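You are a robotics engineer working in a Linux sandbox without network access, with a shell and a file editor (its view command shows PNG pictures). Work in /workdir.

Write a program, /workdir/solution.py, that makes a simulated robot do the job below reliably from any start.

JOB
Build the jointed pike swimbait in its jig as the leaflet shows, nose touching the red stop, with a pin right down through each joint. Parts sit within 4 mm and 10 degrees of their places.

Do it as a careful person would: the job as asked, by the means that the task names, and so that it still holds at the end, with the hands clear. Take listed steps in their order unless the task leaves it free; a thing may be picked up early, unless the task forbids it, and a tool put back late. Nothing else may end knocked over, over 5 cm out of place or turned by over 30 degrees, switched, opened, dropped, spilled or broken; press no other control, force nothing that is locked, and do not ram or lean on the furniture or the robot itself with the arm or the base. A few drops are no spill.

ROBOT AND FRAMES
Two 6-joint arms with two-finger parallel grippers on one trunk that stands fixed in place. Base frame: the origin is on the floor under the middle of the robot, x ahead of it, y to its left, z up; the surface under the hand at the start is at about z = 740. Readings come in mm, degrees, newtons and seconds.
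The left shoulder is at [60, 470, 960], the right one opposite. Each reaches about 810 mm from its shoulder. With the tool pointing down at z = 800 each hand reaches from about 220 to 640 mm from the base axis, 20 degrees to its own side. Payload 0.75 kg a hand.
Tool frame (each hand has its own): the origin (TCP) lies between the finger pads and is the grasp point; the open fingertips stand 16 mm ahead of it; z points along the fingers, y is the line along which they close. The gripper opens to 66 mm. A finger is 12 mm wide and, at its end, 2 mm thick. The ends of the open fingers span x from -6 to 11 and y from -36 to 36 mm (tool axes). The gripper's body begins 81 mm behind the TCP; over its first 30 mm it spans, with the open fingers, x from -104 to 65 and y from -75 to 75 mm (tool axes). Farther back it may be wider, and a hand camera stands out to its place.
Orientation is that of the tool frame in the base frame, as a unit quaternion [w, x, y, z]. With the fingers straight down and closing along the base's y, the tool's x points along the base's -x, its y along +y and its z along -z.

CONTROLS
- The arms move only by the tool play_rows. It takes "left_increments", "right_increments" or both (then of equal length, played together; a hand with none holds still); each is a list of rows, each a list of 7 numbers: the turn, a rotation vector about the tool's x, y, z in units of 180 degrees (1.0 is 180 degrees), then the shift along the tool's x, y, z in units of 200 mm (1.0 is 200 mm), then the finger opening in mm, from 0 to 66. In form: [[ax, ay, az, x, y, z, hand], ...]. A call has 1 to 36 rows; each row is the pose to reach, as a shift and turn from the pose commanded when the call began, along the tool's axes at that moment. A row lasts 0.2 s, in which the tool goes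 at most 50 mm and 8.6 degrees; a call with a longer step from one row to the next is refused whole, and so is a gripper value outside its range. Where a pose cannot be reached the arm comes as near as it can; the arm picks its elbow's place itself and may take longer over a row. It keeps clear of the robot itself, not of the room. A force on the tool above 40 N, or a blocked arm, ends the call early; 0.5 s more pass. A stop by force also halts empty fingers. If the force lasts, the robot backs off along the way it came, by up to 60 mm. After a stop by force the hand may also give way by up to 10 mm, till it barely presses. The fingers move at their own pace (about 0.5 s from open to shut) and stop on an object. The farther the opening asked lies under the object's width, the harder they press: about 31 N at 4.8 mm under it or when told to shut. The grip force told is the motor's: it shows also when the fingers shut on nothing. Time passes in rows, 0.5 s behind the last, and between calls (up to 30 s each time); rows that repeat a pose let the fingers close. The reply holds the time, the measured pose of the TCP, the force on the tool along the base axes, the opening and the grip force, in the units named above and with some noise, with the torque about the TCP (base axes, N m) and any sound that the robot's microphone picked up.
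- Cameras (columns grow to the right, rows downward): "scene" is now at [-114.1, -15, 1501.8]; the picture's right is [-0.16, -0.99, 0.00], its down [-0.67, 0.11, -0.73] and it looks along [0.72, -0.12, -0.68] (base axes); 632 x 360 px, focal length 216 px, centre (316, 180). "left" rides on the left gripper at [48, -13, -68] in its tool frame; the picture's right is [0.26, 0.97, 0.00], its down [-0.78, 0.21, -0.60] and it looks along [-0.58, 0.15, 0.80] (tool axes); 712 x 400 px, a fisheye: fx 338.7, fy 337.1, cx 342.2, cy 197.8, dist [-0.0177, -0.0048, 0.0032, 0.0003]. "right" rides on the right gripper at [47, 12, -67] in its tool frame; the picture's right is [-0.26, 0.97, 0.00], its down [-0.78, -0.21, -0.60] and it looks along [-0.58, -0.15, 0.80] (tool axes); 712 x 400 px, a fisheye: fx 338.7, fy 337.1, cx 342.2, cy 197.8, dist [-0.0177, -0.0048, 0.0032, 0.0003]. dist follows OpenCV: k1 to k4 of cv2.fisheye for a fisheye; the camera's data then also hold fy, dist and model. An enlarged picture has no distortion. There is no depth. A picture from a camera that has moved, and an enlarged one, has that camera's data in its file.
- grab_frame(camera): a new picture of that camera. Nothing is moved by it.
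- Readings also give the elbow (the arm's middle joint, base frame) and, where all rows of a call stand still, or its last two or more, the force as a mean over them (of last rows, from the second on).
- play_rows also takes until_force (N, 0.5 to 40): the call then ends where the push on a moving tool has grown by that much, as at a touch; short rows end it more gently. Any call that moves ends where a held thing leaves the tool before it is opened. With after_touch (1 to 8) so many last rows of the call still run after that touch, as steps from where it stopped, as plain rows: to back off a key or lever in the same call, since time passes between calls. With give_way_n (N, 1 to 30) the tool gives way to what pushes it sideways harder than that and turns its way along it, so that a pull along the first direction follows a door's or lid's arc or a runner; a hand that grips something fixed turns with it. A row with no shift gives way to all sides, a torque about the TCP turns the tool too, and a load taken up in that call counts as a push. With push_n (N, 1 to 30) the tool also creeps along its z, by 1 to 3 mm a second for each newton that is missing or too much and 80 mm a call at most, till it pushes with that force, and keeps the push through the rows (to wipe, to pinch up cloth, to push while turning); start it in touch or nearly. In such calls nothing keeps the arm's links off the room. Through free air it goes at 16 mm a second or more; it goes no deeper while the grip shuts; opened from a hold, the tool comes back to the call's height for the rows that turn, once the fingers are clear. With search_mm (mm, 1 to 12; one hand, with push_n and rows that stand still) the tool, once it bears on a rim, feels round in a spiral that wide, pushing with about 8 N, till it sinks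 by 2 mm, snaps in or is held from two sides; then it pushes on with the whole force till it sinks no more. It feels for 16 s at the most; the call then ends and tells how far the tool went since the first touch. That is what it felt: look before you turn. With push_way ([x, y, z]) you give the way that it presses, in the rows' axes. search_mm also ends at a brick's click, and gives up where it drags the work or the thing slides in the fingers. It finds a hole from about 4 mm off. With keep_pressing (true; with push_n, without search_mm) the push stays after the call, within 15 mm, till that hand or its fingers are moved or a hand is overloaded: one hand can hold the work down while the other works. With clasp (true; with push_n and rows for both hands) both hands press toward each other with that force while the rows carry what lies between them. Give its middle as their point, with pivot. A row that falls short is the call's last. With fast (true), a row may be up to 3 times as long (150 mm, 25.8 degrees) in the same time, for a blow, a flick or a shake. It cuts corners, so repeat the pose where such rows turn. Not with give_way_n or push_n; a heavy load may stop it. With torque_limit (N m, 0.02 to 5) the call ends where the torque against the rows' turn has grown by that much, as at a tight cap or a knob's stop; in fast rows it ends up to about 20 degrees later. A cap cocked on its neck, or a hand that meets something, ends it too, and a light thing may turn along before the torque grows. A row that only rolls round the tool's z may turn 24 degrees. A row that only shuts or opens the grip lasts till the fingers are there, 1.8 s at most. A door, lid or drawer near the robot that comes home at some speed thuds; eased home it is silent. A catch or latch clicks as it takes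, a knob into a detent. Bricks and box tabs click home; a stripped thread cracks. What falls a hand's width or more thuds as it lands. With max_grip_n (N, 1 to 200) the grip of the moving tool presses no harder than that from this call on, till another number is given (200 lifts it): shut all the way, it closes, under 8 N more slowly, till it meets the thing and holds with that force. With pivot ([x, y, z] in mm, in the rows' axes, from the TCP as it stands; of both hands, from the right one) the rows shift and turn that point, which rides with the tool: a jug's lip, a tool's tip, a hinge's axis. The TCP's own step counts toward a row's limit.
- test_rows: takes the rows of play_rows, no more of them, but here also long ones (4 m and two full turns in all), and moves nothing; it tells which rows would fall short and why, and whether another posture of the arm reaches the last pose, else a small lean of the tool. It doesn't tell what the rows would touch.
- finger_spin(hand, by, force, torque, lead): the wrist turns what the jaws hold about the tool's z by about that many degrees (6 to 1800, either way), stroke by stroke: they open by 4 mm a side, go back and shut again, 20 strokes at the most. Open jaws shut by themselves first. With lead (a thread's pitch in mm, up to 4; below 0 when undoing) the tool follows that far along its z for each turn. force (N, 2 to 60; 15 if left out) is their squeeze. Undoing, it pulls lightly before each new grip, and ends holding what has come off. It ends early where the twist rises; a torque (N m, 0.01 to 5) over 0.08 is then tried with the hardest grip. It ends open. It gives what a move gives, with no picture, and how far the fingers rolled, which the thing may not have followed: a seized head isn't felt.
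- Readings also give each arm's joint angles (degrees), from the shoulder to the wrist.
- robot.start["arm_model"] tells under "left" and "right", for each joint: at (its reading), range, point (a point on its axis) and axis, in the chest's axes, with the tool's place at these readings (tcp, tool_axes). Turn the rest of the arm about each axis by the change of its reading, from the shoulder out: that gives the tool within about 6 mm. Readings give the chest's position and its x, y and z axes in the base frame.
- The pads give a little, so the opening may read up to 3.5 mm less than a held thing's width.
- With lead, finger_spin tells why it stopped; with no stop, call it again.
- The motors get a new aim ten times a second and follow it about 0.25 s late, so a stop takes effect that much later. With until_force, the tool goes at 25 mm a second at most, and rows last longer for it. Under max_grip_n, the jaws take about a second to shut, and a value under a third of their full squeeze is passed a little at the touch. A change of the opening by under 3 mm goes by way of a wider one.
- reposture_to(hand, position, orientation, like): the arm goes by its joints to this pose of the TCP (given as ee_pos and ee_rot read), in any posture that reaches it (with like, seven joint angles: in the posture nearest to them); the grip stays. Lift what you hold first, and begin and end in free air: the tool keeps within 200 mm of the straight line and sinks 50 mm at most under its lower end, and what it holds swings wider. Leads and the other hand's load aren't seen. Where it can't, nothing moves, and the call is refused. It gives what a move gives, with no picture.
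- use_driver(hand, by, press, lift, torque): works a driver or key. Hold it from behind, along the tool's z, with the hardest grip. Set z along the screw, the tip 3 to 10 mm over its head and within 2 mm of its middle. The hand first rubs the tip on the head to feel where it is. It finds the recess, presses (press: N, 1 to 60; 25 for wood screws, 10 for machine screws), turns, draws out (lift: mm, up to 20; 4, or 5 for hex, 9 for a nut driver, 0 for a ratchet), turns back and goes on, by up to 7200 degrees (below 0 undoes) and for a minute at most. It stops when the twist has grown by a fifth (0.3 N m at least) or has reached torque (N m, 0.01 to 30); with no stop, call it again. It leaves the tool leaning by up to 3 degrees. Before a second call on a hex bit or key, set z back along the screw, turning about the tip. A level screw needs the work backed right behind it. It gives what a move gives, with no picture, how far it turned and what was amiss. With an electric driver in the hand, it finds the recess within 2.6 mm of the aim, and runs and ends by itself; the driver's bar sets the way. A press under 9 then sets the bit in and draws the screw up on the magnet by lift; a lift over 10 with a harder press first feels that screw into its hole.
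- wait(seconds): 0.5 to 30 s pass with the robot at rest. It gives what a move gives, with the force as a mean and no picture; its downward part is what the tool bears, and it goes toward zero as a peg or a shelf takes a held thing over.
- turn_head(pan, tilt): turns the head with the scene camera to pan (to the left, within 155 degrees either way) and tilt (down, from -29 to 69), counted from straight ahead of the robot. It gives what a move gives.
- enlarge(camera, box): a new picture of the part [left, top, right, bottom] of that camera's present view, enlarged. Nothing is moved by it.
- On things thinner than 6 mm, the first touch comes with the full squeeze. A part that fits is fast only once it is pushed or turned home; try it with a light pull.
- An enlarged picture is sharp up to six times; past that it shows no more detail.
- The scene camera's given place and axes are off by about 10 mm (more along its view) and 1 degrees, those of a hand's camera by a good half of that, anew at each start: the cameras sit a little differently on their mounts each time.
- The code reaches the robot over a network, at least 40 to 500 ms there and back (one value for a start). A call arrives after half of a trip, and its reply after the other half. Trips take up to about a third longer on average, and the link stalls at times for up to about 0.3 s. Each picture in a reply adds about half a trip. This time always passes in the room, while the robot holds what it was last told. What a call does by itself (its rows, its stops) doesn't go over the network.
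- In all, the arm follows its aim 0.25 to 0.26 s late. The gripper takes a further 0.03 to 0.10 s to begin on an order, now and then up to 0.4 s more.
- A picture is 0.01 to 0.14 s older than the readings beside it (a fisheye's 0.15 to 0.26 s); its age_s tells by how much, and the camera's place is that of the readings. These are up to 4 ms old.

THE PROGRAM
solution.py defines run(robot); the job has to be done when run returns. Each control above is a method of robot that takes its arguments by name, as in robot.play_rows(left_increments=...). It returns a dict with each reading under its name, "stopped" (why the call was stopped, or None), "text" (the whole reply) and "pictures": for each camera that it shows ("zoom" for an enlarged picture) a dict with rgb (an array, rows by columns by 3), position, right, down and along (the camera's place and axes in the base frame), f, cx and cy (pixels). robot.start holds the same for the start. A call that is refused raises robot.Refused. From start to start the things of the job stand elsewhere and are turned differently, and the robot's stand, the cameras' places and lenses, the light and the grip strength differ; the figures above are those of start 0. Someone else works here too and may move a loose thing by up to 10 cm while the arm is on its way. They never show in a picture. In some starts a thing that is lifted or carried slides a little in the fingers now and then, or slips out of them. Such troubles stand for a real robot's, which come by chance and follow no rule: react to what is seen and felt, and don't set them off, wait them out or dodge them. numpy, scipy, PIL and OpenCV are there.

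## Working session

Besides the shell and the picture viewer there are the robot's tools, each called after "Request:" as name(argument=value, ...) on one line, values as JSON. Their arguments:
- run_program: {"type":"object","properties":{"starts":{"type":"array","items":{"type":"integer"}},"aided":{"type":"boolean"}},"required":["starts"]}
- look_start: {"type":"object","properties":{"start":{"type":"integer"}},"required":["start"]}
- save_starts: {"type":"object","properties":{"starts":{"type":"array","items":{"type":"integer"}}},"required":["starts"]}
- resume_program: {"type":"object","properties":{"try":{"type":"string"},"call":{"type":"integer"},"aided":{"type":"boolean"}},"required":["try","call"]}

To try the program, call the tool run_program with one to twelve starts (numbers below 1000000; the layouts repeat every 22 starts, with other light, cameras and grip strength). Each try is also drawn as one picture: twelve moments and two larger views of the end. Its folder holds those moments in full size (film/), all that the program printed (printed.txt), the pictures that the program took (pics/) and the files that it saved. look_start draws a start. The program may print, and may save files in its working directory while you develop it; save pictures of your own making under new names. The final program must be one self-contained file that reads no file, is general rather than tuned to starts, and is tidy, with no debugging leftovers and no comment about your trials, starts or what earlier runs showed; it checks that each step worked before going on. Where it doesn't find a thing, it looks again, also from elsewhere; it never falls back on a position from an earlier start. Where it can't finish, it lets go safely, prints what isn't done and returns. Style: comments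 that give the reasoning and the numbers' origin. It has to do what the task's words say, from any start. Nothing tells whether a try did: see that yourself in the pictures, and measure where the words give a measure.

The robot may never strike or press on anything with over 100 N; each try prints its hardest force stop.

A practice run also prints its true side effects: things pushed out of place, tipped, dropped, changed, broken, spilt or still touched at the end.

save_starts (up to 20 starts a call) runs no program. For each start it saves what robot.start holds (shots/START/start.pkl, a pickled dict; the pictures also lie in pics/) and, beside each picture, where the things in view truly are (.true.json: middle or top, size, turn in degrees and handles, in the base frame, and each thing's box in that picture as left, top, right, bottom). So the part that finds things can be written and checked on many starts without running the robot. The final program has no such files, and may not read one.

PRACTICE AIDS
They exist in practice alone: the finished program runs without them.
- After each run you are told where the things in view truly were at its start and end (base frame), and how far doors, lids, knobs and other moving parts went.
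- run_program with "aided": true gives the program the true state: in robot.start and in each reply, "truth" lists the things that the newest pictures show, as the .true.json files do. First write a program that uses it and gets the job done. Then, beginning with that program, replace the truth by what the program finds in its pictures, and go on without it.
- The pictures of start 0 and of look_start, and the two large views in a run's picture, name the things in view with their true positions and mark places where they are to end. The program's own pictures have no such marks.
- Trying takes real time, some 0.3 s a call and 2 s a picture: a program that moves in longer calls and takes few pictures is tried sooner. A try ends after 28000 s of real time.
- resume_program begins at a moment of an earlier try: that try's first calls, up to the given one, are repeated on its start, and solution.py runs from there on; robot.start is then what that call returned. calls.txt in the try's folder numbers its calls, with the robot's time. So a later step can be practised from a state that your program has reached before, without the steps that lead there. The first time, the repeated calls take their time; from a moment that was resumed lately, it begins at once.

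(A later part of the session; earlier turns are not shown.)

```bash
cd /workdir && cat src/a_geometry.py src/b_shape.py src/c_parts.py
```

```text
import collections
import contextlib
import itertools

import cv2
import numpy as np
from scipy.linalg import block_diag
from scipy.spatial import ConvexHull
from scipy.spatial.distance import cdist
from scipy.spatial.transform import Rotation

# ---------------------------------------------------------------------------------------------
# Poses are 4 x 4 matrices, or stacks of them. Lengths are mm; angles are degrees, except in
# rotation vectors. A twist is a shift and a rotation vector, both along the room's axes.
# ---------------------------------------------------------------------------------------------

X, Y, Z = np.eye(3)


def norm(vectors):
    return np.linalg.norm(vectors, axis=-1)


def unit(vectors):
    vectors = np.asarray(vectors, float)
    return vectors / (norm(vectors)[..., None] + 1e-12)


def pose(place=(0, 0, 0), axes=np.eye(3)):
    result = np.zeros(np.broadcast_shapes(np.shape(place)[:-1], np.shape(axes)[:-2]) + (4, 4))
    result[..., :3, :3], result[..., :3, 3], result[..., 3, 3] = axes, place, 1
    return result


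def place_of(frame):
    return frame[..., :3, 3]


def axes_of(frame):
    return frame[..., :3, :3]


def turn(axis, degrees):
    """The rotation about a unit axis, as a 3 x 3 matrix."""
    x, y, z = axis
    cross = np.array([[0, -z, y], [z, 0, -x], [-y, x, 0]])
    angle = np.radians(degrees)[..., None, None]
    return np.eye(3) + np.sin(angle) * cross + (1 - np.cos(angle)) * (cross @ cross)


def spin(vectors):
    return Rotation.from_rotvec(np.reshape(vectors, (-1, 3))).as_matrix().reshape(np.shape(vectors) + (3,))


def rotation_vector(frame):
    return Rotation.from_matrix(axes_of(frame)).as_rotvec()


def angle_between(a, b):
    cosine = (np.sum(axes_of(a) * axes_of(b), (-1, -2)) - 1) / 2
    return np.degrees(np.arccos(np.clip(cosine, -1, 1)))


def angle_of(u, v):
    return np.degrees(np.arccos(np.clip(np.sum(unit(u) * unit(v), -1), -1, 1)))


def inverse(frame):
    return np.linalg.inv(frame)


def carry(frame, points):
    """The points, given in a frame, in the room. A stack of frames takes a list of points."""
    points = np.asarray(points, float)
    place = place_of(frame) if points.ndim == 1 else place_of(frame)[..., None, :]
    return points @ np.swapaxes(axes_of(frame), -1, -2) + place


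def shifted(frame, offset):
    return pose(place_of(frame) + offset, axes_of(frame))


def turned_about(frame, rotation, centre):
    arm = (place_of(frame) - centre)[..., None]
    return pose(centre + (rotation @ arm)[..., 0], rotation @ axes_of(frame))


def twisted(frame, twist, centre):
    return shifted(turned_about(frame, spin(twist[..., 3:]), centre), twist[..., :3])


def twist_between(old, new, point=(0, 0, 0)):
    """The twist that takes one pose to another, about a point given in their own frame."""
    return np.r_[carry(new, point) - carry(old, point), rotation_vector(new @ inverse(old))]


def between(a, b, shares):
    """Poses on the straight way from a to b."""
    return twisted(a, np.asarray(shares)[..., None] * twist_between(a, b), place_of(a))


def grid(*values):
    """All combinations of the values, one flat array for each."""
    return [column.ravel() for column in np.meshgrid(*values, indexing='ij')]

# ---------------------------------------------------------------------------------------------
# Shapes: convex solids less convex cuts. A shape tells which of its edges a camera sees.
# ---------------------------------------------------------------------------------------------


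def planes_of(points):
    """The faces of the points' hull as rows [normal, offset]; inside, every row gives < 0."""
    planes = ConvexHull(np.reshape(points, (-1, 3))).equations
    return planes[np.unique(planes.round(4) + 0.0, axis=0, return_index=True)[1]]


def span(planes, starts, ends):
    """The shares of the way from start to end at which each line enters and leaves a solid."""
    first = starts @ planes[:, :3].T + planes[:, 3]
    fall = first - (ends @ planes[:, :3].T + planes[:, 3])
    share = first / np.where(np.abs(fall) < 1e-9, 1e-9, fall)
    inward = fall > -1e-9
    return np.where(inward, share, 0).max(1), np.where(inward, 1, share).min(1)


def circle(u, v, radius, corners=24):
    angles = np.linspace(0, 2 * np.pi, corners, endpoint=False)
    return np.c_[u + radius * np.cos(angles), v + radius * np.sin(angles)]


def rectangle(u0, u1, v0, v1):
    return np.array([[u0, v0], [u1, v0], [u1, v1], [u0, v1]], float)


def ring(outline, axis, level):
    """A flat outline, given in the two other coordinates, set at a level of an axis (0 to 2)."""
    return np.insert(np.asarray(outline, float), axis, level, axis=1)


class Shape:
    SKIN = 0.25  # mm by which solids shrink in the test of sight, so that an edge can't hide itself
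    WAYS = unit([way for way in itertools.product((-1, 0, 1), repeat=3) if any(way)])

    def __init__(self, spacing=1.0):
        self.spacing = spacing
        self.solids, self.cuts, self.skins, self.corners = [], [], [], []
        self.edges = np.zeros((0, 6))

    def dots(self, line, closed):
        """Evenly spaced points on a polyline, each with the line's direction there."""
        line = np.vstack([line, line[:1]]) if closed else np.asarray(line, float)
        run = np.r_[0, np.cumsum(norm(np.diff(line, axis=0)))]
        count = max(1, int(round(run[-1] / self.spacing)))
        at = (np.arange(count) + 0.5) * run[-1] / count
        piece = np.searchsorted(run, at) - 1
        along = unit(line[piece + 1] - line[piece])
        return np.c_[line[piece] + along * (at - run[piece])[:, None], along]

    def add_edge(self, line, closed=False):
        self.edges = np.vstack([self.edges, self.dots(line, closed)])

    def add_solid(self, points):
        self.solids.append(planes_of(points))
        self.corners.append(np.reshape(points, (-1, 3)))

    def block(self, near, far):
        """A convex solid with sharp edges between two rings."""
        self.add_solid([near, far])
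        self.add_edge(near, True)
        self.add_edge(far, True)
        for a, b in zip(near, far):
            self.add_edge([a, b])

    def prism(self, outline, axis, low, high):
        self.block(ring(outline, axis, low), ring(outline, axis, high))

    def box(self, x0, x1, y0, y1, z0, z1):
        self.prism(rectangle(x0, x1, y0, y1), 2, z0, z1)

    def loft(self, rings, rims=(0, -1)):
        """A convex solid with a smooth skin over some rings; those in rims are sharp edges."""
        rings = np.asarray(rings, float)
        self.add_solid(rings)
        for index in rims:
            self.add_edge(rings[index], True)
        for a, b in zip(rings[:-1], rings[1:]):
            count = max(1, int(round(norm(b - a).mean() / self.spacing)))
            points = a + (b - a) * ((np.arange(count) + 0.5) / count)[:, None, None]
            normals = unit(np.cross(np.roll(points, -1, 1) - np.roll(points, 1, 1), b - a))
            self.skins.append(np.concatenate([points, normals], 2))

    def cut(self, outline, axis, low, high):
        """Takes a prism out of the solids given so far."""
        near, far = ring(outline, axis, low), ring(outline, axis, high)
        self.cuts.append(planes_of([near, far]))
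        self.add_edge(near, True)
        self.add_edge(far, True)
        self.add_rims(self.dots(near, True), far[0] - near[0])
        if len(outline) < 12:  # else it stands for a round hole
            for a, b, following in zip(near, far, np.roll(near, -1, 0)):
                self.add_edge([a, b])
                self.add_rims(self.dots([a, b], False), following - a)

    def add_rims(self, dots, sweep):
        """Adds the edges where a wall, swept from a line of dots, comes out through a solid's skin."""
        starts = [dots[:, :3] + step * dots[:, 3:] for step in (-0.05, 0.05)]
        for solid in self.solids:
            (enter0, leave0), (enter1, leave1) = (span(solid, s, s + sweep) for s in starts)
            for share0, share1 in ((enter0, enter1), (leave0, leave1)):
                a, b = starts[0] + share0[:, None] * sweep, starts[1] + share1[:, None] * sweep
                hit = (enter0 < leave0) & (enter1 < leave1) & (share0 > 0) & (share0 < 1) & (norm(b - a) < 0.15)
                self.edges = np.vstack([self.edges, np.c_[(a + b) / 2, unit(b - a)][hit]])

    @staticmethod
    def depth_in(pieces, points):
        """How deep each point lies in any of the convex pieces; outside it is negative."""
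        depth = np.full(points.shape[:-1], -np.inf)
        for planes in pieces:
            depth = np.maximum(depth, -(points @ planes[:, :3].T + planes[:, 3]).max(-1))
        return depth

    def holds(self, points):
        return (self.depth_in(self.solids, points) > -1e-3) & (self.depth_in(self.cuts, points) < 0)

    def done(self):
        """Drops the seams: round a true edge, the part fills neither all, half nor none of a circle."""
        along = self.edges[:, 3:]
        first = unit(np.cross(along, [0.31, 0.57, 0.76]))
        round_it = circle(0, 0, 0.35, 20)
        probes = (self.edges[:, None, :3] + round_it[:, :1] * first[:, None]
                  + round_it[:, 1:] * np.cross(along, first)[:, None])
        filled = self.holds(probes).sum(1)
        self.edges = self.edges[(filled > 1) & (filled < 19) & (abs(filled - 10) > 1)]
        self.reaches = np.array([(corners @ self.WAYS.T).max(0) for corners in self.corners])
        self.corners = np.vstack(self.corners)
        self.surface = np.vstack([self.edges[::3, :3], *(skin[::3, ::3, :3].reshape(-1, 3) for skin in self.skins)])
        self.low, self.high = self.corners.min(0), self.corners.max(0)
        self.centre = (self.low + self.high) / 2
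        self.radius = norm(self.corners - self.centre).max()
        spread = np.unique(np.floor(self.surface / self.radius * 7), axis=0, return_index=True)[1]
        outermost = np.unique((self.surface @ self.WAYS.T).argmax(0))
        self.few = self.surface[np.union1d(spread, outermost)]  # enough to tell how it rests
        return self

    def distance(self, points):
        """A lower bound on each point's distance: each solid counts as cut flat in 26 directions."""
        along = np.float32(points @ self.WAYS.T)
        return np.min([(along - np.float32(reach)).max(-1) for reach in self.reaches], 0)

    def hides(self, points, eye):
        """Whether the shape lies between each point and the eye."""
        hidden = np.zeros(len(points), bool)
        sight = eye - points
        nearest = np.clip(np.sum((self.centre - points) * sight, 1) / np.sum(sight ** 2, 1), 0, 1)
        close = norm(points + nearest[:, None] * sight - self.centre) < self.radius
        points, margin = points[close], np.array([0, 0, 0, self.SKIN])
        gaps = [span(cut - margin, points, eye[None]) for cut in self.cuts]
        for solid in self.solids:
            enter, leave = span(solid + margin, points, eye[None])
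            for share in [enter] + [end for _, end in gaps]:
                blocked = (share >= enter) & (share < leave)
                for begin, end in gaps:
                    blocked &= (share < begin) | (share >= end)
                hidden[close] |= blocked
        return hidden

    def outline(self, eye):
        """Points on edges and on the skins' horizons, each with the way across it as seen from the eye."""
        points, sight = [self.edges[:, :3]], unit(self.edges[:, :3] - eye)
        across = [np.cross(sight, self.edges[:, 3:])]
        for skin in self.skins:
            facing = np.sum((skin[..., :3] - eye) * skin[..., 3:], -1)
            following = np.roll(facing, -1, 1)
            flips = facing * following < 0
            share = (facing[flips] / (facing[flips] - following[flips]))[:, None]
            horizon = skin[flips] * (1 - share) + np.roll(skin, -1, 1)[flips] * share
            horizon = horizon[self.depth_in(self.cuts, horizon[:, :3]) < 0]
            points.append(horizon[:, :3])
            across.append(horizon[:, 3:])
        points, across = np.vstack(points), np.vstack(across)
        # An edge that points at the eye has no direction in the picture.
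        clear = norm(across) > 0.25
        points, across = points[clear], unit(across[clear])
        seen = ~self.hides(points, eye)
        return points[seen], across[seen]



# ---------------------------------------------------------------------------------------------
# The kit, measured in close pictures. Each part's x runs from nose to tail and its z upward.
# ---------------------------------------------------------------------------------------------

EYE_X = 5.3  # the hole in a tongue, from the tongue's tip
HOLE_X = {'head': 67.0, 'chest': 55.5, 'belly': 50.5}  # the pin's hole over a fork
SEAT_Z = 40.5  # the floor of the recess round that hole, on which the pin's head comes to rest
PIN_HEAD, PIN_LENGTH = 6.0, 42.0
DORSAL_SLOT_X, BEAD_SLOT_X = 28.3, 47.1


def oval(half_width, top, bottom, floor=0.0):
    """A segment's cross-section: a superellipse of power 2.7 with a flat underside."""
    u, v = circle(0, 0, 1, 48).T
    u, v = np.sign(u) * abs(u) ** (2 / 2.7), np.sign(v) * abs(v) ** (2 / 2.7)
    return np.c_[half_width * u, np.maximum((top + bottom + (top - bottom) * v) / 2, floor)]


def segment_shape(name, sections):
    shape, end = Shape(), sections[-1][0]
    shape.loft([ring(oval(*section), 0, x) for x, *section in sections])
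    if name != 'head':
        shape.box(0, 15, -5.2, 5.2, 13, 26.9)
        shape.cut(circle(EYE_X, 0, 2.65), 2, 12, 28)
    if name == 'tail':
        shape.cut(rectangle(DORSAL_SLOT_X - 7.7, DORSAL_SLOT_X + 7.7, -2.36, 2.36), 2, 26, 50)
        shape.cut(rectangle(BEAD_SLOT_X - 3.8, BEAD_SLOT_X + 3.8, -3.85, 3.85), 2, 11.3, 50)
        shape.cut(rectangle(BEAD_SLOT_X, end + 1, -1.78, 1.78), 2, 11.3, 50)
    else:
        shape.cut(rectangle(HOLE_X[name] - 5.8, end + 1, 12, 28), 1, -20, 20)
        shape.cut(circle(HOLE_X[name], 0, 4.15), 2, SEAT_Z, 50)
        shape.cut(circle(HOLE_X[name], 0, 2.05), 2, 3, SEAT_Z)
    return shape.done()


def rod(stations):
    return [ring(circle(0, 0, radius), 2, z) for z, radius in stations]


def pin_shape():
    """Its origin is on top of the head."""
    shape = Shape(0.7)
    shape.loft(rod([(-PIN_HEAD, 3.4), (0.5 - PIN_HEAD, 3.6), (-0.5, 3.6), (0, 3.4)]))
    shape.loft(rod([(6 - PIN_LENGTH, 1.75), (-PIN_HEAD, 1.75)]), rims=())
    shape.loft(rod([(-PIN_LENGTH, 0.4), (3.2 - PIN_LENGTH, 1.9), (6 - PIN_LENGTH, 1.75)]), rims=(0,))  # the barbed point
    return shape.done()


def tail_fin_shape():
    """Its origin is in the middle of the bead."""
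    shape = Shape()
    shape.loft(rod([(-10.3, 1.75), (-9.85, 2.8), (-8.8, 3.25), (8.8, 3.25), (9.85, 2.8), (10.3, 1.75)]), rims=(1, 4))
    shape.box(2, 10, -1.2, 1.2, -9, 9)
    shape.prism([[10, -8.4], [25.3, -10.5], [41.3, 0], [25.3, 10.5], [10, 8.4]], 1, -1.84, 1.84)
    lobe = np.array([[25.3, 0], [41.3, 0], [56.3, 17.6], [56.3, 19.8], [53.9, 22.1], [25.3, 10.5]])
    for side in (-1, 1):
        shape.prism(lobe * [1, side], 1, -1.84, 1.84)
    return shape.done()


def dorsal_fin_shape():
    """Its origin is where the tab meets the blade."""
    shape = Shape()
    shape.box(-7.3, 7.3, -1.6, 1.6, -15, 0)
    shape.prism([[-10.6, 0], [3.1, 16.6], [9.8, 20.4], [12.1, 19.4], [14.3, 11.4], [12.8, 0]], 1, -1.75, 1.75)
    return shape.done()


SHAPES = {
    'head': segment_shape('head', [(0, 4.15, 17.0, 9.95), (7.9, 8.05, 21.7, 4.6), (19.9, 10.35, 26.45, 0.4),
                                   (33.8, 12.4, 32.4, -2.5), (53.6, 13.65, 39.95, -2.2), (73.5, 14.05, 43.2, -2.1)]),
    'chest': segment_shape('chest', [(14.9, 14.0, 43.05, -2.2), (38, 13.9, 44.8, -2.6), (62, 14.0, 45.15, -2.2)]),
    'belly': segment_shape('belly', [(14.9, 14.0, 44.85, -2.4), (35, 13.5, 44.3, -2.4), (57, 12.6, 42.7, -2.4)]),
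    'tail': segment_shape('tail', [(15, 12.5, 42.6, -2.3), (36, 10.8, 37.6, -2.3), (56, 8.0, 32.5, 4.5, 7.3)]),
    'pin': pin_shape(),
    'tail fin': tail_fin_shape(),
    'dorsal fin': dorsal_fin_shape(),
}
SEGMENTS = ('head', 'chest', 'belly', 'tail')

# The bench is the board with all that is fixed to it. Its origin is on the floor of the jig's
# channel at the face of the red stop, its x runs along the channel and its y away from the robot.
TABLE_Z, BOARD_Z, CHANNEL_Z = 740.0, 751.4, 768.7
BOARD = (-213.0, 467.0, -75.4, 165.2)
HOLDERS = {'pin 1': (317.3, 75.2, 23.5), 'pin 2': (352.3, 75.2, 23.5), 'pin 3': (387.3, 75.2, 23.5),
           'tail fin': (77, 114.5, 4.5), 'dorsal fin': (197.5, 115, 7)}
# The wooden blocks that hold the pins, the tail fin and the dorsal fin: from and to x and y, and the top.
BLOCKS = ((299.2, 405.4, 63.1, 87.4, -1.1), (64.2, 85.1, 103.5, 127.5, 4.6), (180.9, 213.1, 103.5, 127.5, 0.7))


def bench_shape():
    shape, foot = Shape(2.5), BOARD_Z - CHANNEL_Z
    shape.box(-13.8, 272, -35, 35, foot, 0)
    shape.box(-11.4, 0, -23.9, 23.9, 0, 21.6)
    for side in (-1, 1):
        rail = np.array([[14.9, 0], [24.3, 0], [24.3, 9], [16.8, 9], [14.9, 5.5]])
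        shape.prism(rail * [side, 1], 0, 0, 237)
    for *outline, top in BLOCKS:
        shape.box(*outline, foot, top)
    shape.spacing = 8
    shape.box(*BOARD, foot - 1.5, foot)  # of the board, only the blue mat's edge shows well
    return shape.done()


def plain_boxes(*boxes):
    shape = Shape(1000)
    for bounds in boxes:
        shape.box(*bounds)
    return shape.done()


def woodwork_shape():
    """The bare wood of the blocks and of the board's sides, with a margin of 2.5 mm."""
    (x0, x1, y0, y1), table, foot = BOARD, TABLE_Z - CHANNEL_Z, BOARD_Z - CHANNEL_Z
    sides = [(x0, x1, y, y, table, foot - 3) for y in (y0, y1)] + [(x, x, y0, y1, table, foot - 3) for x in (x0, x1)]
    blocks = [(*outline, foot, top) for *outline, top in BLOCKS]
    return plain_boxes(*np.array(sides + blocks) + [-2.5, 2.5] * 3)


def finger_shape(side):
    """A finger in the tool's frame with the gripper shut; only the edges of its last 40 mm are used."""
    def section(z, x0, x1, inner, outer):
        return ring(rectangle(x0, x1, side * inner, side * outer), 2, z)

    shape, tip, root = Shape(), section(16, -2.4, 7.7, 0, 1), section(-25, -17.2, 15.5, 4.1, 20)
    shape.add_solid([tip, root])
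    shape.add_solid([root, section(-32, -19.7, 22.5, 4.1, 23), section(-41, -22, 26.5, 4.1, 25),
                     section(-53, -23, 21.5, 5.1, 26)])
    shape.add_edge(tip)
    for a, b in zip(tip, root):
        shape.add_edge([a, b])
    shape.done()
    for x in (-7.2, 5.9):  # the rim of the opening in its inner face
        shape.add_edge([[1.2, side * 1.85, -2.4], [x, side * 4.1, -25]])
    return shape


BENCH, WOODWORK = bench_shape(), woodwork_shape()
FINGERS = {side: finger_shape(side) for side in (-1, 1)}
```

```bash
cd /workdir && cat src/d_vision.py src/f_find.py
```

```text
# ---------------------------------------------------------------------------------------------
# Vision: things and cameras are moved till the shapes' outlines lie on the pictures' edges.
# ---------------------------------------------------------------------------------------------


def slack(place, angle, axes=np.eye(3), lever=np.zeros(3)):
    """The covariance of a pose that may be off by so many mm and degrees (one number or three each).
    lever leads from the point about which it turns to its pivot."""
    both = block_diag(axes, axes)
    both[:3, 3:] = np.cross(axes.T, lever).T
    return both @ np.diag(np.r_[np.ones(3) * place, np.radians(np.ones(3) * angle)] ** 2) @ both.T


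class Thing:
    def __init__(self, shape, frame, doubt=slack(0.1, 0.1)):
        self.shape, self.pose, self.doubt = shape, frame, doubt
        self.pivot = shape.centre

    @property
    def centre(self):
        return carry(self.pose, self.pivot)

    def hides(self, points, eye):
        back = inverse(self.pose)
        return self.shape.hides(carry(back, points), carry(back, eye))

    def distance(self, points):
        return self.shape.distance(carry(inverse(self.pose), points))


class View:
    """A picture with its lens. The pose's axes are the picture's right, down and along."""

    def __init__(self, picture):
        self.rgb = np.asarray(picture['rgb'], np.uint8)
        self.size = np.array(self.rgb.shape[1::-1])
        self.focal = np.array([picture['f'], picture.get('fy') or picture['f']], float)
        self.middle = np.array([picture['cx'], picture['cy']], float) - 0.5
        self.bend = picture['dist'] if picture.get('model') == 'fisheye' else None
        axes = np.array([picture['right'], picture['down'], picture['along']], float).T
        self.pose = pose(picture['position'], Rotation.from_matrix(axes).as_matrix())
        self.pivot, self.doubt = np.zeros(3), slack(10, 1)
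        self.riders = []  # (shape, pose in the camera's frame) of what is fixed to the camera
        # In logarithms a shadow changes the brightness alone, and a colour cast shifts all alike.
        red, green, blue = np.log(self.rgb.astype(np.float32) + 10).transpose(2, 0, 1)
        self.pyramid = [np.dstack([0.25 * (red + green + blue), green - red, (red + green) / 2 - blue])]
        self.fields = {}

    @property
    def centre(self):
        return place_of(self.pose)

    def pixels(self, points):
        local = (points - self.centre) @ axes_of(self.pose)
        if self.bend is None:
            return self.focal * local[..., :2] / np.maximum(local[..., 2:], 1e-3) + self.middle
        off_axis = norm(local[..., :2])[..., None] + 1e-9
        angle = np.arctan2(off_axis, local[..., 2:])
        angle = angle * (1 + sum(k * angle ** (2 * i + 2) for i, k in enumerate(self.bend)))
        return self.focal * angle * local[..., :2] / off_axis + self.middle

    def rays(self, pixels):
        flat = (np.asarray(pixels, float) - self.middle) / self.focal
        if self.bend is None:
            local = unit(np.concatenate([flat, np.ones_like(flat[..., :1])], -1))
        else:
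            angle = bent = norm(flat)[..., None]
            for _ in range(5):
                angle = bent / (1 + sum(k * angle ** (2 * i + 2) for i, k in enumerate(self.bend)))
            local = np.concatenate([unit(flat) * np.sin(angle), np.cos(angle)], -1)
        return local @ axes_of(self.pose).T

    def on_level(self, pixels, height):
        rays = self.rays(pixels)
        return self.centre + rays * (height - self.centre[2]) / np.minimum(rays[..., 2:], -1e-3)

    def shows(self, points, border=3):
        pixels = self.pixels(points)
        return np.all((pixels > border) & (pixels < self.size - 1 - border), -1)

    def pixel_mm(self, point):
        return norm(point - self.centre) / self.focal[0]

    def box_round(self, point, width):
        """The part of this picture that shows a field so many mm wide round a point."""
        half = min(width / 2 / self.pixel_mm(point), self.size[1] / 2 - 1)
        middle = np.clip(self.pixels(point), half, self.size - half)
        return [int(n) for n in (*(middle - half), *(middle + half))]

    def level(self, index):
        while len(self.pyramid) <= index:
            self.pyramid.append(cv2.pyrDown(self.pyramid[-1]))
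        return self.pyramid[index]

    def field(self, index):
        """The edges as two channels, cos and sin of twice their angle, so that either sign counts."""
        if index not in self.fields:
            dx, dy = (cv2.Sobel(self.level(index), cv2.CV_32F, *order, scale=0.25) for order in ((1, 0), (0, 1)))
            xx, yy, xy = (dx * dx).sum(2), (dy * dy).sum(2), (dx * dy).sum(2)
            sharp = np.dstack([xx - yy, 2 * xy]) / (xx + yy + 0.15 ** 2)[..., None]
            self.fields[index] = cv2.GaussianBlur(sharp, (0, 0), 0.8)
        return self.fields[index]

    def unhidden(self, points, others):
        seen = self.shows(points)
        for other in [*others, *(Thing(shape, self.pose @ at) for shape, at in self.riders)]:
            if seen.any():
                seen[seen] = ~other.hides(points[seen], self.centre)
        return seen

    def outline(self, thing, others=()):
        """The thing's outline as far as this picture shows it: points and the ways across them."""
        points, across = thing.shape.outline(carry(inverse(thing.pose), self.centre))
        points, across = carry(thing.pose, points), across @ axes_of(thing.pose).T
        seen = self.unhidden(points, [other for other in dict.fromkeys(others) if other is not thing])
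        return points[seen], across[seen]

    def cover(self, thing):
        """The pixels that the thing's solids cover."""
        mask = np.zeros(self.size[::-1], np.uint8)
        pixels = np.clip(self.pixels(carry(thing.pose, thing.shape.corners)), -1e4, 1e4)
        return cv2.fillConvexPoly(mask, cv2.convexHull(np.int32(pixels.round())), 1) > 0

    def edges_near(self, points, across, index, count=8):
        """Looks across an outline in a picture halved index times. Gives the mm in a pixel at each
        point, and for each pixel up to count away where an edge peaks and how sure it is (0 to 1)."""
        middle = self.pixels(points)
        way = self.pixels(points + 0.1 * across) - middle
        pixel_mm = 0.1 * 2 ** index / norm(way)
        steps = np.arange(-count - 2, count + 3)
        line = middle[:, None] / 2 ** index + steps[:, None] * unit(way)[:, None]
        beside = unit(way)[:, None, ::-1] * [1, -1]
        colours = sum(cv2.remap(self.level(index), np.float32(line + k * beside), None, cv2.INTER_LINEAR,
                                borderMode=cv2.BORDER_REPLICATE) for k in (-1, 0, 1)) / 3
        change = norm(colours[:, 2:] - colours[:, :-2])
        before, here, after = change[:, :-2], change[:, 1:-1], change[:, 2:]
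        peak = (here >= before) & (here > after)
        offsets = steps[2:-2] + peak * 0.5 * (after - before) / (2 * here - before - after + 1e-9)
        # A step of 0.1 in the logarithm is a faint edge; grain stays well below that.
        return pixel_mm, offsets, peak * here ** 2 / (here ** 2 + 0.1 ** 2)

    def support(self, thing, others, shifts):
        """For each of many shifts of a thing, how much of its outline lies along edges; and its length."""
        points, across = self.outline(thing, others)
        if len(points) < 5:
            return np.zeros(len(shifts)), 0
        index = max(0, int(round(np.log2(0.5 / self.pixel_mm(points.mean(0))))))
        u, v = unit(self.pixels(points + 0.1 * across) - self.pixels(points)).T
        edges = cv2.remap(self.field(index), np.float32(self.pixels(points + shifts[:, None]) / 2 ** index), None, cv2.INTER_LINEAR)
        return edges[..., 0] @ (u * u - v * v) + edges[..., 1] @ (2 * u * v), len(points)

    def match(self, thing, others=(), within=0.35):
        """The share of the thing's visible outline that has an edge within so many mm, and its length."""
        points, across = self.outline(thing, others)
        if len(points) < 5:
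            return 0.0, 0.0
        index = max(0, int(np.log2(within / self.pixel_mm(points.mean(0)) / 1.5)))
        pixel_mm, offsets, sure = self.edges_near(points, across, index, 5)
        width = np.maximum(within / pixel_mm, 0.8)[:, None]
        return (sure * np.exp(-0.5 * (offsets / width) ** 2)).max(1).mean(), len(points) * thing.shape.spacing


def match(views, things, others=()):
    """The share of the things' outlines that lies on edges, over all views."""
    shares, lengths = np.transpose([view.match(thing, others) for view in views for thing in things])
    return shares @ lengths / (lengths.sum() + 5)


def beliefs(*items):
    return {item: (item.pose, item.doubt) for item in items}


def fit(views, things, free, reach, obstacles=()):
    """Moves some things and views so that the things' outlines lie on the edges of all views. free
    holds for each of them the pose and covariance believed so far; reach is the first error in mm."""
    slots = {item: slice(6 * i, 6 * i + 6) for i, item in enumerate(free)}
    stiffness = block_diag(*(np.linalg.inv(doubt) for _, doubt in free.values()))
    finest = min(view.pixel_mm(things[0].centre) for view in views)
    rounds = max(0, int(np.ceil(np.log2(reach / 4 / finest))))
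    for halvings in [rounds, *range(rounds, -1, -1), 0]:
        parts = []
        for view, thing in itertools.product(views, things):
            points, across = view.outline(thing, [*things, *obstacles])
            if len(points) < 5:
                continue
            index = max(0, int(round(np.log2(finest * 2 ** halvings / view.pixel_mm(points.mean(0))))))
            pixel_mm, offsets, sure = view.edges_near(points, across, index)
            rows = np.zeros((len(points), len(stiffness)))
            for item, sign in ((thing, 1), (view, -1)):
                if item in slots:
                    rows[:, slots[item]] = sign * np.c_[across, np.cross(points - item.centre, across)]
            # An edge is good to about a pixel and the shapes to 0.2 mm, and such errors run alike
            # along some 6 mm of outline.
            weights = min(1, thing.shape.spacing / 6) / (1 + (0.2 / pixel_mm) ** 2)
            parts.append((rows / pixel_mm[:, None], offsets, sure, weights))
        if not parts:
            return
        rows, offsets, sure, weights = map(np.concatenate, zip(*parts))
        moved = np.concatenate([twist_between(guess, item.pose, item.pivot) for item, (guess, _) in free.items()])
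        step = np.zeros(len(moved))
        # Each point is drawn to the edges near it; the range narrows as the outline settles.
        for width in np.geomspace(3.5, 1.2, 10):
            pull = sure * np.exp(-0.5 * ((offsets - (rows @ step)[:, None]) / width) ** 2)
            total = pull.sum(1)
            aim = (pull * offsets).sum(1) / (total + 1e-9)
            weighted = rows.T * (weights * total / (total + 0.3))
            doubt = np.linalg.inv(weighted @ rows + stiffness)
            step = doubt @ (weighted @ aim - stiffness @ moved)
        for item, slot in slots.items():
            item.pose, item.doubt = twisted(item.pose, step[slot], item.centre), doubt[slot, slot]


def search_plane(views, thing, others, pivot, axes):
    """The thing's likeliest poses, best first, if it may have swung by up to 60 degrees about the
    y axis through a pivot and shifted by up to 8 mm along x and z."""
    x, z = grid(*[np.linspace(-8, 8, 21)] * 2)
    shifts, found = np.c_[x, 0 * x, z] @ axes.T, []
    for swing in range(-60, 61, 3):
        trial = Thing(thing.shape, turned_about(thing.pose, turn(axes[:, 1], swing), pivot))
        supports, counts = zip(*(view.support(trial, [other for other in others if other is not thing], shifts) for view in views))
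        scores = sum(supports) / (sum(counts) + 20) * (1 - (norm(shifts) / 30) ** 2 - (swing / 180) ** 2)
        found.append((scores.max(), shifted(trial.pose, shifts[scores.argmax()])))
    return [frame for _, frame in sorted(found, key=lambda best: -best[0])]


def slide(view, things, reach, obstacles=(), rolls=(0,), scales=(1,)):
    """Slides, rolls and scales the things' outline over the picture, up to reach mm. Gives the
    motion in the room, as a pose, that takes them to the best place, and its score."""
    points, across = map(np.vstack, zip(*(view.outline(t, [*things, *obstacles]) for t in things)))
    if len(points) < 5:
        return np.eye(4), 0.0
    centre = points.mean(0)
    grain = max(0.4, min(norm(points - centre).mean() / 30, reach / 8))
    index = max(0, int(round(np.log2(grain / view.pixel_mm(centre)))))
    margin = int(reach / view.pixel_mm(centre) / 2 ** index) + 1
    field, sight = view.field(index), unit(centre - view.centre)
    # Of two places that match alike, as along a rail, the nearer one wins.
    favour = 1 - 0.15 * np.add.outer(*[np.linspace(-1, 1, 2 * margin + 1) ** 2] * 2)
    best = (-np.inf, None, None)
    for roll, scale in itertools.product(rolls, scales):
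        motion = shifted(turned_about(np.eye(4), turn(sight, roll), centre), (centre - view.centre) * (1 / scale - 1))
        pixels = view.pixels(carry(motion, points))
        u, v = unit(view.pixels(carry(motion, points + 0.1 * across)) - pixels).T
        cells = np.round(pixels / 2 ** index).astype(int)
        low, high = cells.min(0), cells.max(0) + 1
        stamp = np.zeros((*(high - low)[::-1], 2), np.float32)
        np.add.at(stamp, tuple((cells - low).T[::-1]), np.c_[u * u - v * v, 2 * u * v])
        window = cv2.warpAffine(field, np.c_[np.eye(2), margin - low], tuple(int(n) for n in high - low + 2 * margin))
        _, score, _, at = cv2.minMaxLoc(cv2.matchTemplate(window, stamp, cv2.TM_CCORR) * favour)
        if score > best[0]:
            best = (score, motion, (np.array(at) - margin) * 2 ** index)
    score, motion, offset = best
    swing = spin(np.cross(sight, view.rays(view.pixels(centre) + offset)))
    return turned_about(motion, swing, view.centre), score / len(points)


# ---------------------------------------------------------------------------------------------
# Finding the bench and the loose parts.
# ---------------------------------------------------------------------------------------------

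# How a part can lie: on either flank, and a segment also upright, on its rear end or, rarely, on its back.
FLANKS, STANDING, ON_BACK = turn(X, np.array([-90, 90])), turn(Y, np.array([0, 90])), turn(X, 180)
TIPS = np.radians([[a, b, 0] for a in range(-24, 25, 4) for b in range(-24, 25, 4) if np.hypot(a, b) < 25])


def colour_mask(view, kind):
    """The pixels that have the colour of the mat or of a kind of part. In the view's two colour channels
    the mat reads about (0.15, -0.33), the table (-0.25, 0.4), a segment (0.24, 0.5), a pin's brass head
    (-0.3, 0.8), a fin (-0.8, 0.95) and the stop (-1.3, 0.7)."""
    _, greenness, yellowness = cv2.GaussianBlur(view.level(0), (0, 0), 1.0).transpose(2, 0, 1)
    if kind == 'mat':
        return (greenness > -0.05) & (yellowness < -0.15)
    if kind in SEGMENTS:
        return (greenness > 0.03) & (yellowness > 0.18)
    if kind == 'pin':
        return (greenness > -0.45) & (yellowness > 0.58)
    return (greenness < -0.5) & (yellowness > -0.8 * greenness)


def tint(view, thing, kind, others):
    """The share of a fin, or of the top of a pin's head, that shows in its colour."""
    points = carry(thing.pose, ring(circle(0, 0, 2.2, 12), 2, 0) if kind == 'pin' else thing.shape.few)
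    points = points[view.unhidden(points, [other for other in others if other is not thing])]
    columns, rows = np.int32(view.pixels(points).round()).T
    return colour_mask(view, kind)[rows, columns].sum() / (len(points) + 1)


def patches(mask, least):
    """The pixels of each connected patch that has at least so many, the largest first."""
    count, labels, stats, _ = cv2.connectedComponentsWithStats(np.uint8(mask))
    order = sorted(range(1, count), key=lambda label: -stats[label, cv2.CC_STAT_AREA])
    return [np.argwhere(labels == label)[:, ::-1] for label in order if stats[label, cv2.CC_STAT_AREA] >= least]


def find_bench(view):
    """The bench in a scene picture, or None. The view is moved a little to stand right against it."""
    mats = patches(colour_mask(view, 'mat'), 0.01 * view.size.prod())
    if not mats:
        return None
    flat = view.on_level(cv2.convexHull(np.int32(mats[0]))[:, 0], BOARD_Z)
    corners = cv2.boxPoints(cv2.minAreaRect(np.float32(flat[:, :2])))
    side = max(corners[1] - corners[0], corners[2] - corners[1], key=norm)
    given, tries = view.pose, []
    for way in (side, -side):
        axes = turn(Z, np.degrees(np.arctan2(way[1], way[0])))
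        middle = axes @ [(BOARD[0] + BOARD[1]) / 2, (BOARD[2] + BOARD[3]) / 2, 0]
        bench = Thing(BENCH, pose(np.r_[corners.mean(0), CHANNEL_Z] - middle, axes), slack([30, 30, 0.1], [0.01, 0.01, 3]))
        view.pose = given
        fit([view], [bench], {**beliefs(bench), view: (given, slack(15, 1.2))}, 20)
        tries.append((view.match(bench, within=1.2)[0], bench, view.pose))
    score, bench, view.pose = max(tries, key=lambda found: found[0])
    return bench if score > 0.55 else None


class Ground:
    """The height of the table and of some things that stand on it, on a grid of 1.5 mm."""
    CORNER, CELL, COUNTS, TOP = np.array([150, -750]), 1.5, np.array([500, 1000]), TABLE_Z + 200

    def __init__(self, things):
        self.things, self.heights = things, np.full(self.COUNTS, TABLE_Z)
        for thing in things:
            cells = tuple(grid(*(np.arange(c.min(), c.max() + 1) for c in self.cells(carry(thing.pose, thing.shape.corners)))))
            spots = self.CORNER + self.CELL * (np.transpose(cells) + 0.5)
            above, below = (carry(inverse(thing.pose), np.insert(spots, 2, z, 1)) for z in (self.TOP, 0))
            for solid in thing.shape.solids:
                enter, leave = span(solid, above, below)
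                self.heights[cells] = np.maximum(self.heights[cells], self.TOP * (1 - enter) * (enter < leave))

    def cells(self, points):
        return tuple(np.clip((points[..., k] - self.CORNER[k]) / self.CELL, 0, self.COUNTS[k] - 1).astype(int) for k in (0, 1))

    def under(self, points):
        return self.heights[self.cells(points)]

    def resting(self, shape, axes, spots):
        """How high the middle of a shape comes to lie over each spot, for each of its ways of being turned."""
        offsets = (shape.few - shape.centre) @ np.swapaxes(axes, -1, -2)
        return (self.under(spots[:, None, None] + offsets) - offsets[..., 2]).max(-1)

    def lay(self, view, shape, axes, pixel):
        """The things that show at a pixel and rest on the ground, each tipped so that it lies lowest."""
        levels = TABLE_Z + np.arange(0, 92, 4)
        heights = self.resting(shape, spin(TIPS) @ axes, view.on_level(pixel, levels[:, None]))
        # A part doesn't tip off its flat side for a small gain.
        best = (heights + 0.1 * shape.radius * norm(TIPS)).argmin(1)
        heights, tips = heights[np.arange(len(levels)), best], TIPS[best]
        misses = np.r_[np.inf, abs(heights - levels), np.inf]
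        for index in np.flatnonzero(misses[1:-1] <= np.minimum(np.minimum(misses[:-2], misses[2:]), misses.min() + 3)):
            # Whether it tips over an edge all the way is a matter of a mm.
            for share in (1, 0.4) if norm(tips[index]) > 0.15 else (1,):
                tipped = spin(share * tips[index]) @ axes
                frame = pose(view.on_level(pixel, heights[index]) - tipped @ shape.centre, tipped)
                is_flat = np.ptp(self.under(carry(frame, shape.centre + 1.2 * (shape.few - shape.centre)))) < 2
                yield Thing(shape, frame, slack([10, 10, 0.7], [4, 4, 15]) if is_flat else slack([10, 10, 3], [9, 9, 15]))


def recognise(views, ground, spot, colour, kind):
    """Tries a kind of part in every way that it can lie at a spot of the first view, and fits the best
    ones to all views. colour marks the first view's pixels of its colour. Gives a score and the thing."""
    view, shape, is_big = views[0], SHAPES[kind], kind in SEGMENTS
    around = cv2.circle(np.zeros(colour.shape, np.uint8), np.int32(view.pixels(spot)), int(shape.radius / view.pixel_mm(spot)), 1, -1)
    wanted = colour & (around > 0)
    coloured = np.array([0, 0, -PIN_HEAD / 2]) if kind == 'pin' else shape.centre

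    def filling(thing):
        """The share of the colour near by that the thing covers; less if little of it is coloured."""
        cover = view.cover(thing)
        return (cover & wanted).sum() / (wanted.sum() + 1) * min(1, 0.4 + (1 + (kind == 'pin')) * (cover & colour).sum() / (cover.sum() + 1))

    tries, fits, believed = [], [], beliefs(*views[1:])
    for rest, yaw in itertools.product([*FLANKS, *STANDING, ON_BACK] if is_big else FLANKS, np.arange(0, 360, 15 if is_big else 7.5)):
        axes = turn(Z, yaw) @ rest
        for thing in ground.lay(view, shape, axes, view.pixels(spot + axes @ (shape.centre - coloured))):
            motion, score = slide(view, [thing], 16 if is_big else 8)
            thing.pose = motion @ thing.pose
            tries.append((score * filling(thing), axes, view.pixels(thing.centre)))
    for _, axes, pixel in sorted(tries, key=lambda found: -found[0])[:8]:
        for thing in ground.lay(view, shape, axes, pixel):
            for other, (frame, doubt) in believed.items():
                other.pose, other.doubt = frame, doubt
            # A second view tells how far away the thing is, so there the ground counts for less.
            thing.doubt = thing.doubt + slack(3, 5) * bool(believed)
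            fit(views, [thing], {**beliefs(thing), **believed}, 8 if believed else 5, ground.things)
            score = np.mean([each.match(thing, ground.things)[0] for each in views]) * np.sqrt(filling(thing))
            fits.append((score * (0.9 if thing.pose[2, 2] < -0.7 else 1), thing))
    for other, (frame, doubt) in believed.items():
        other.pose, other.doubt = frame, doubt
    return max(fits, key=lambda found: found[0])
```

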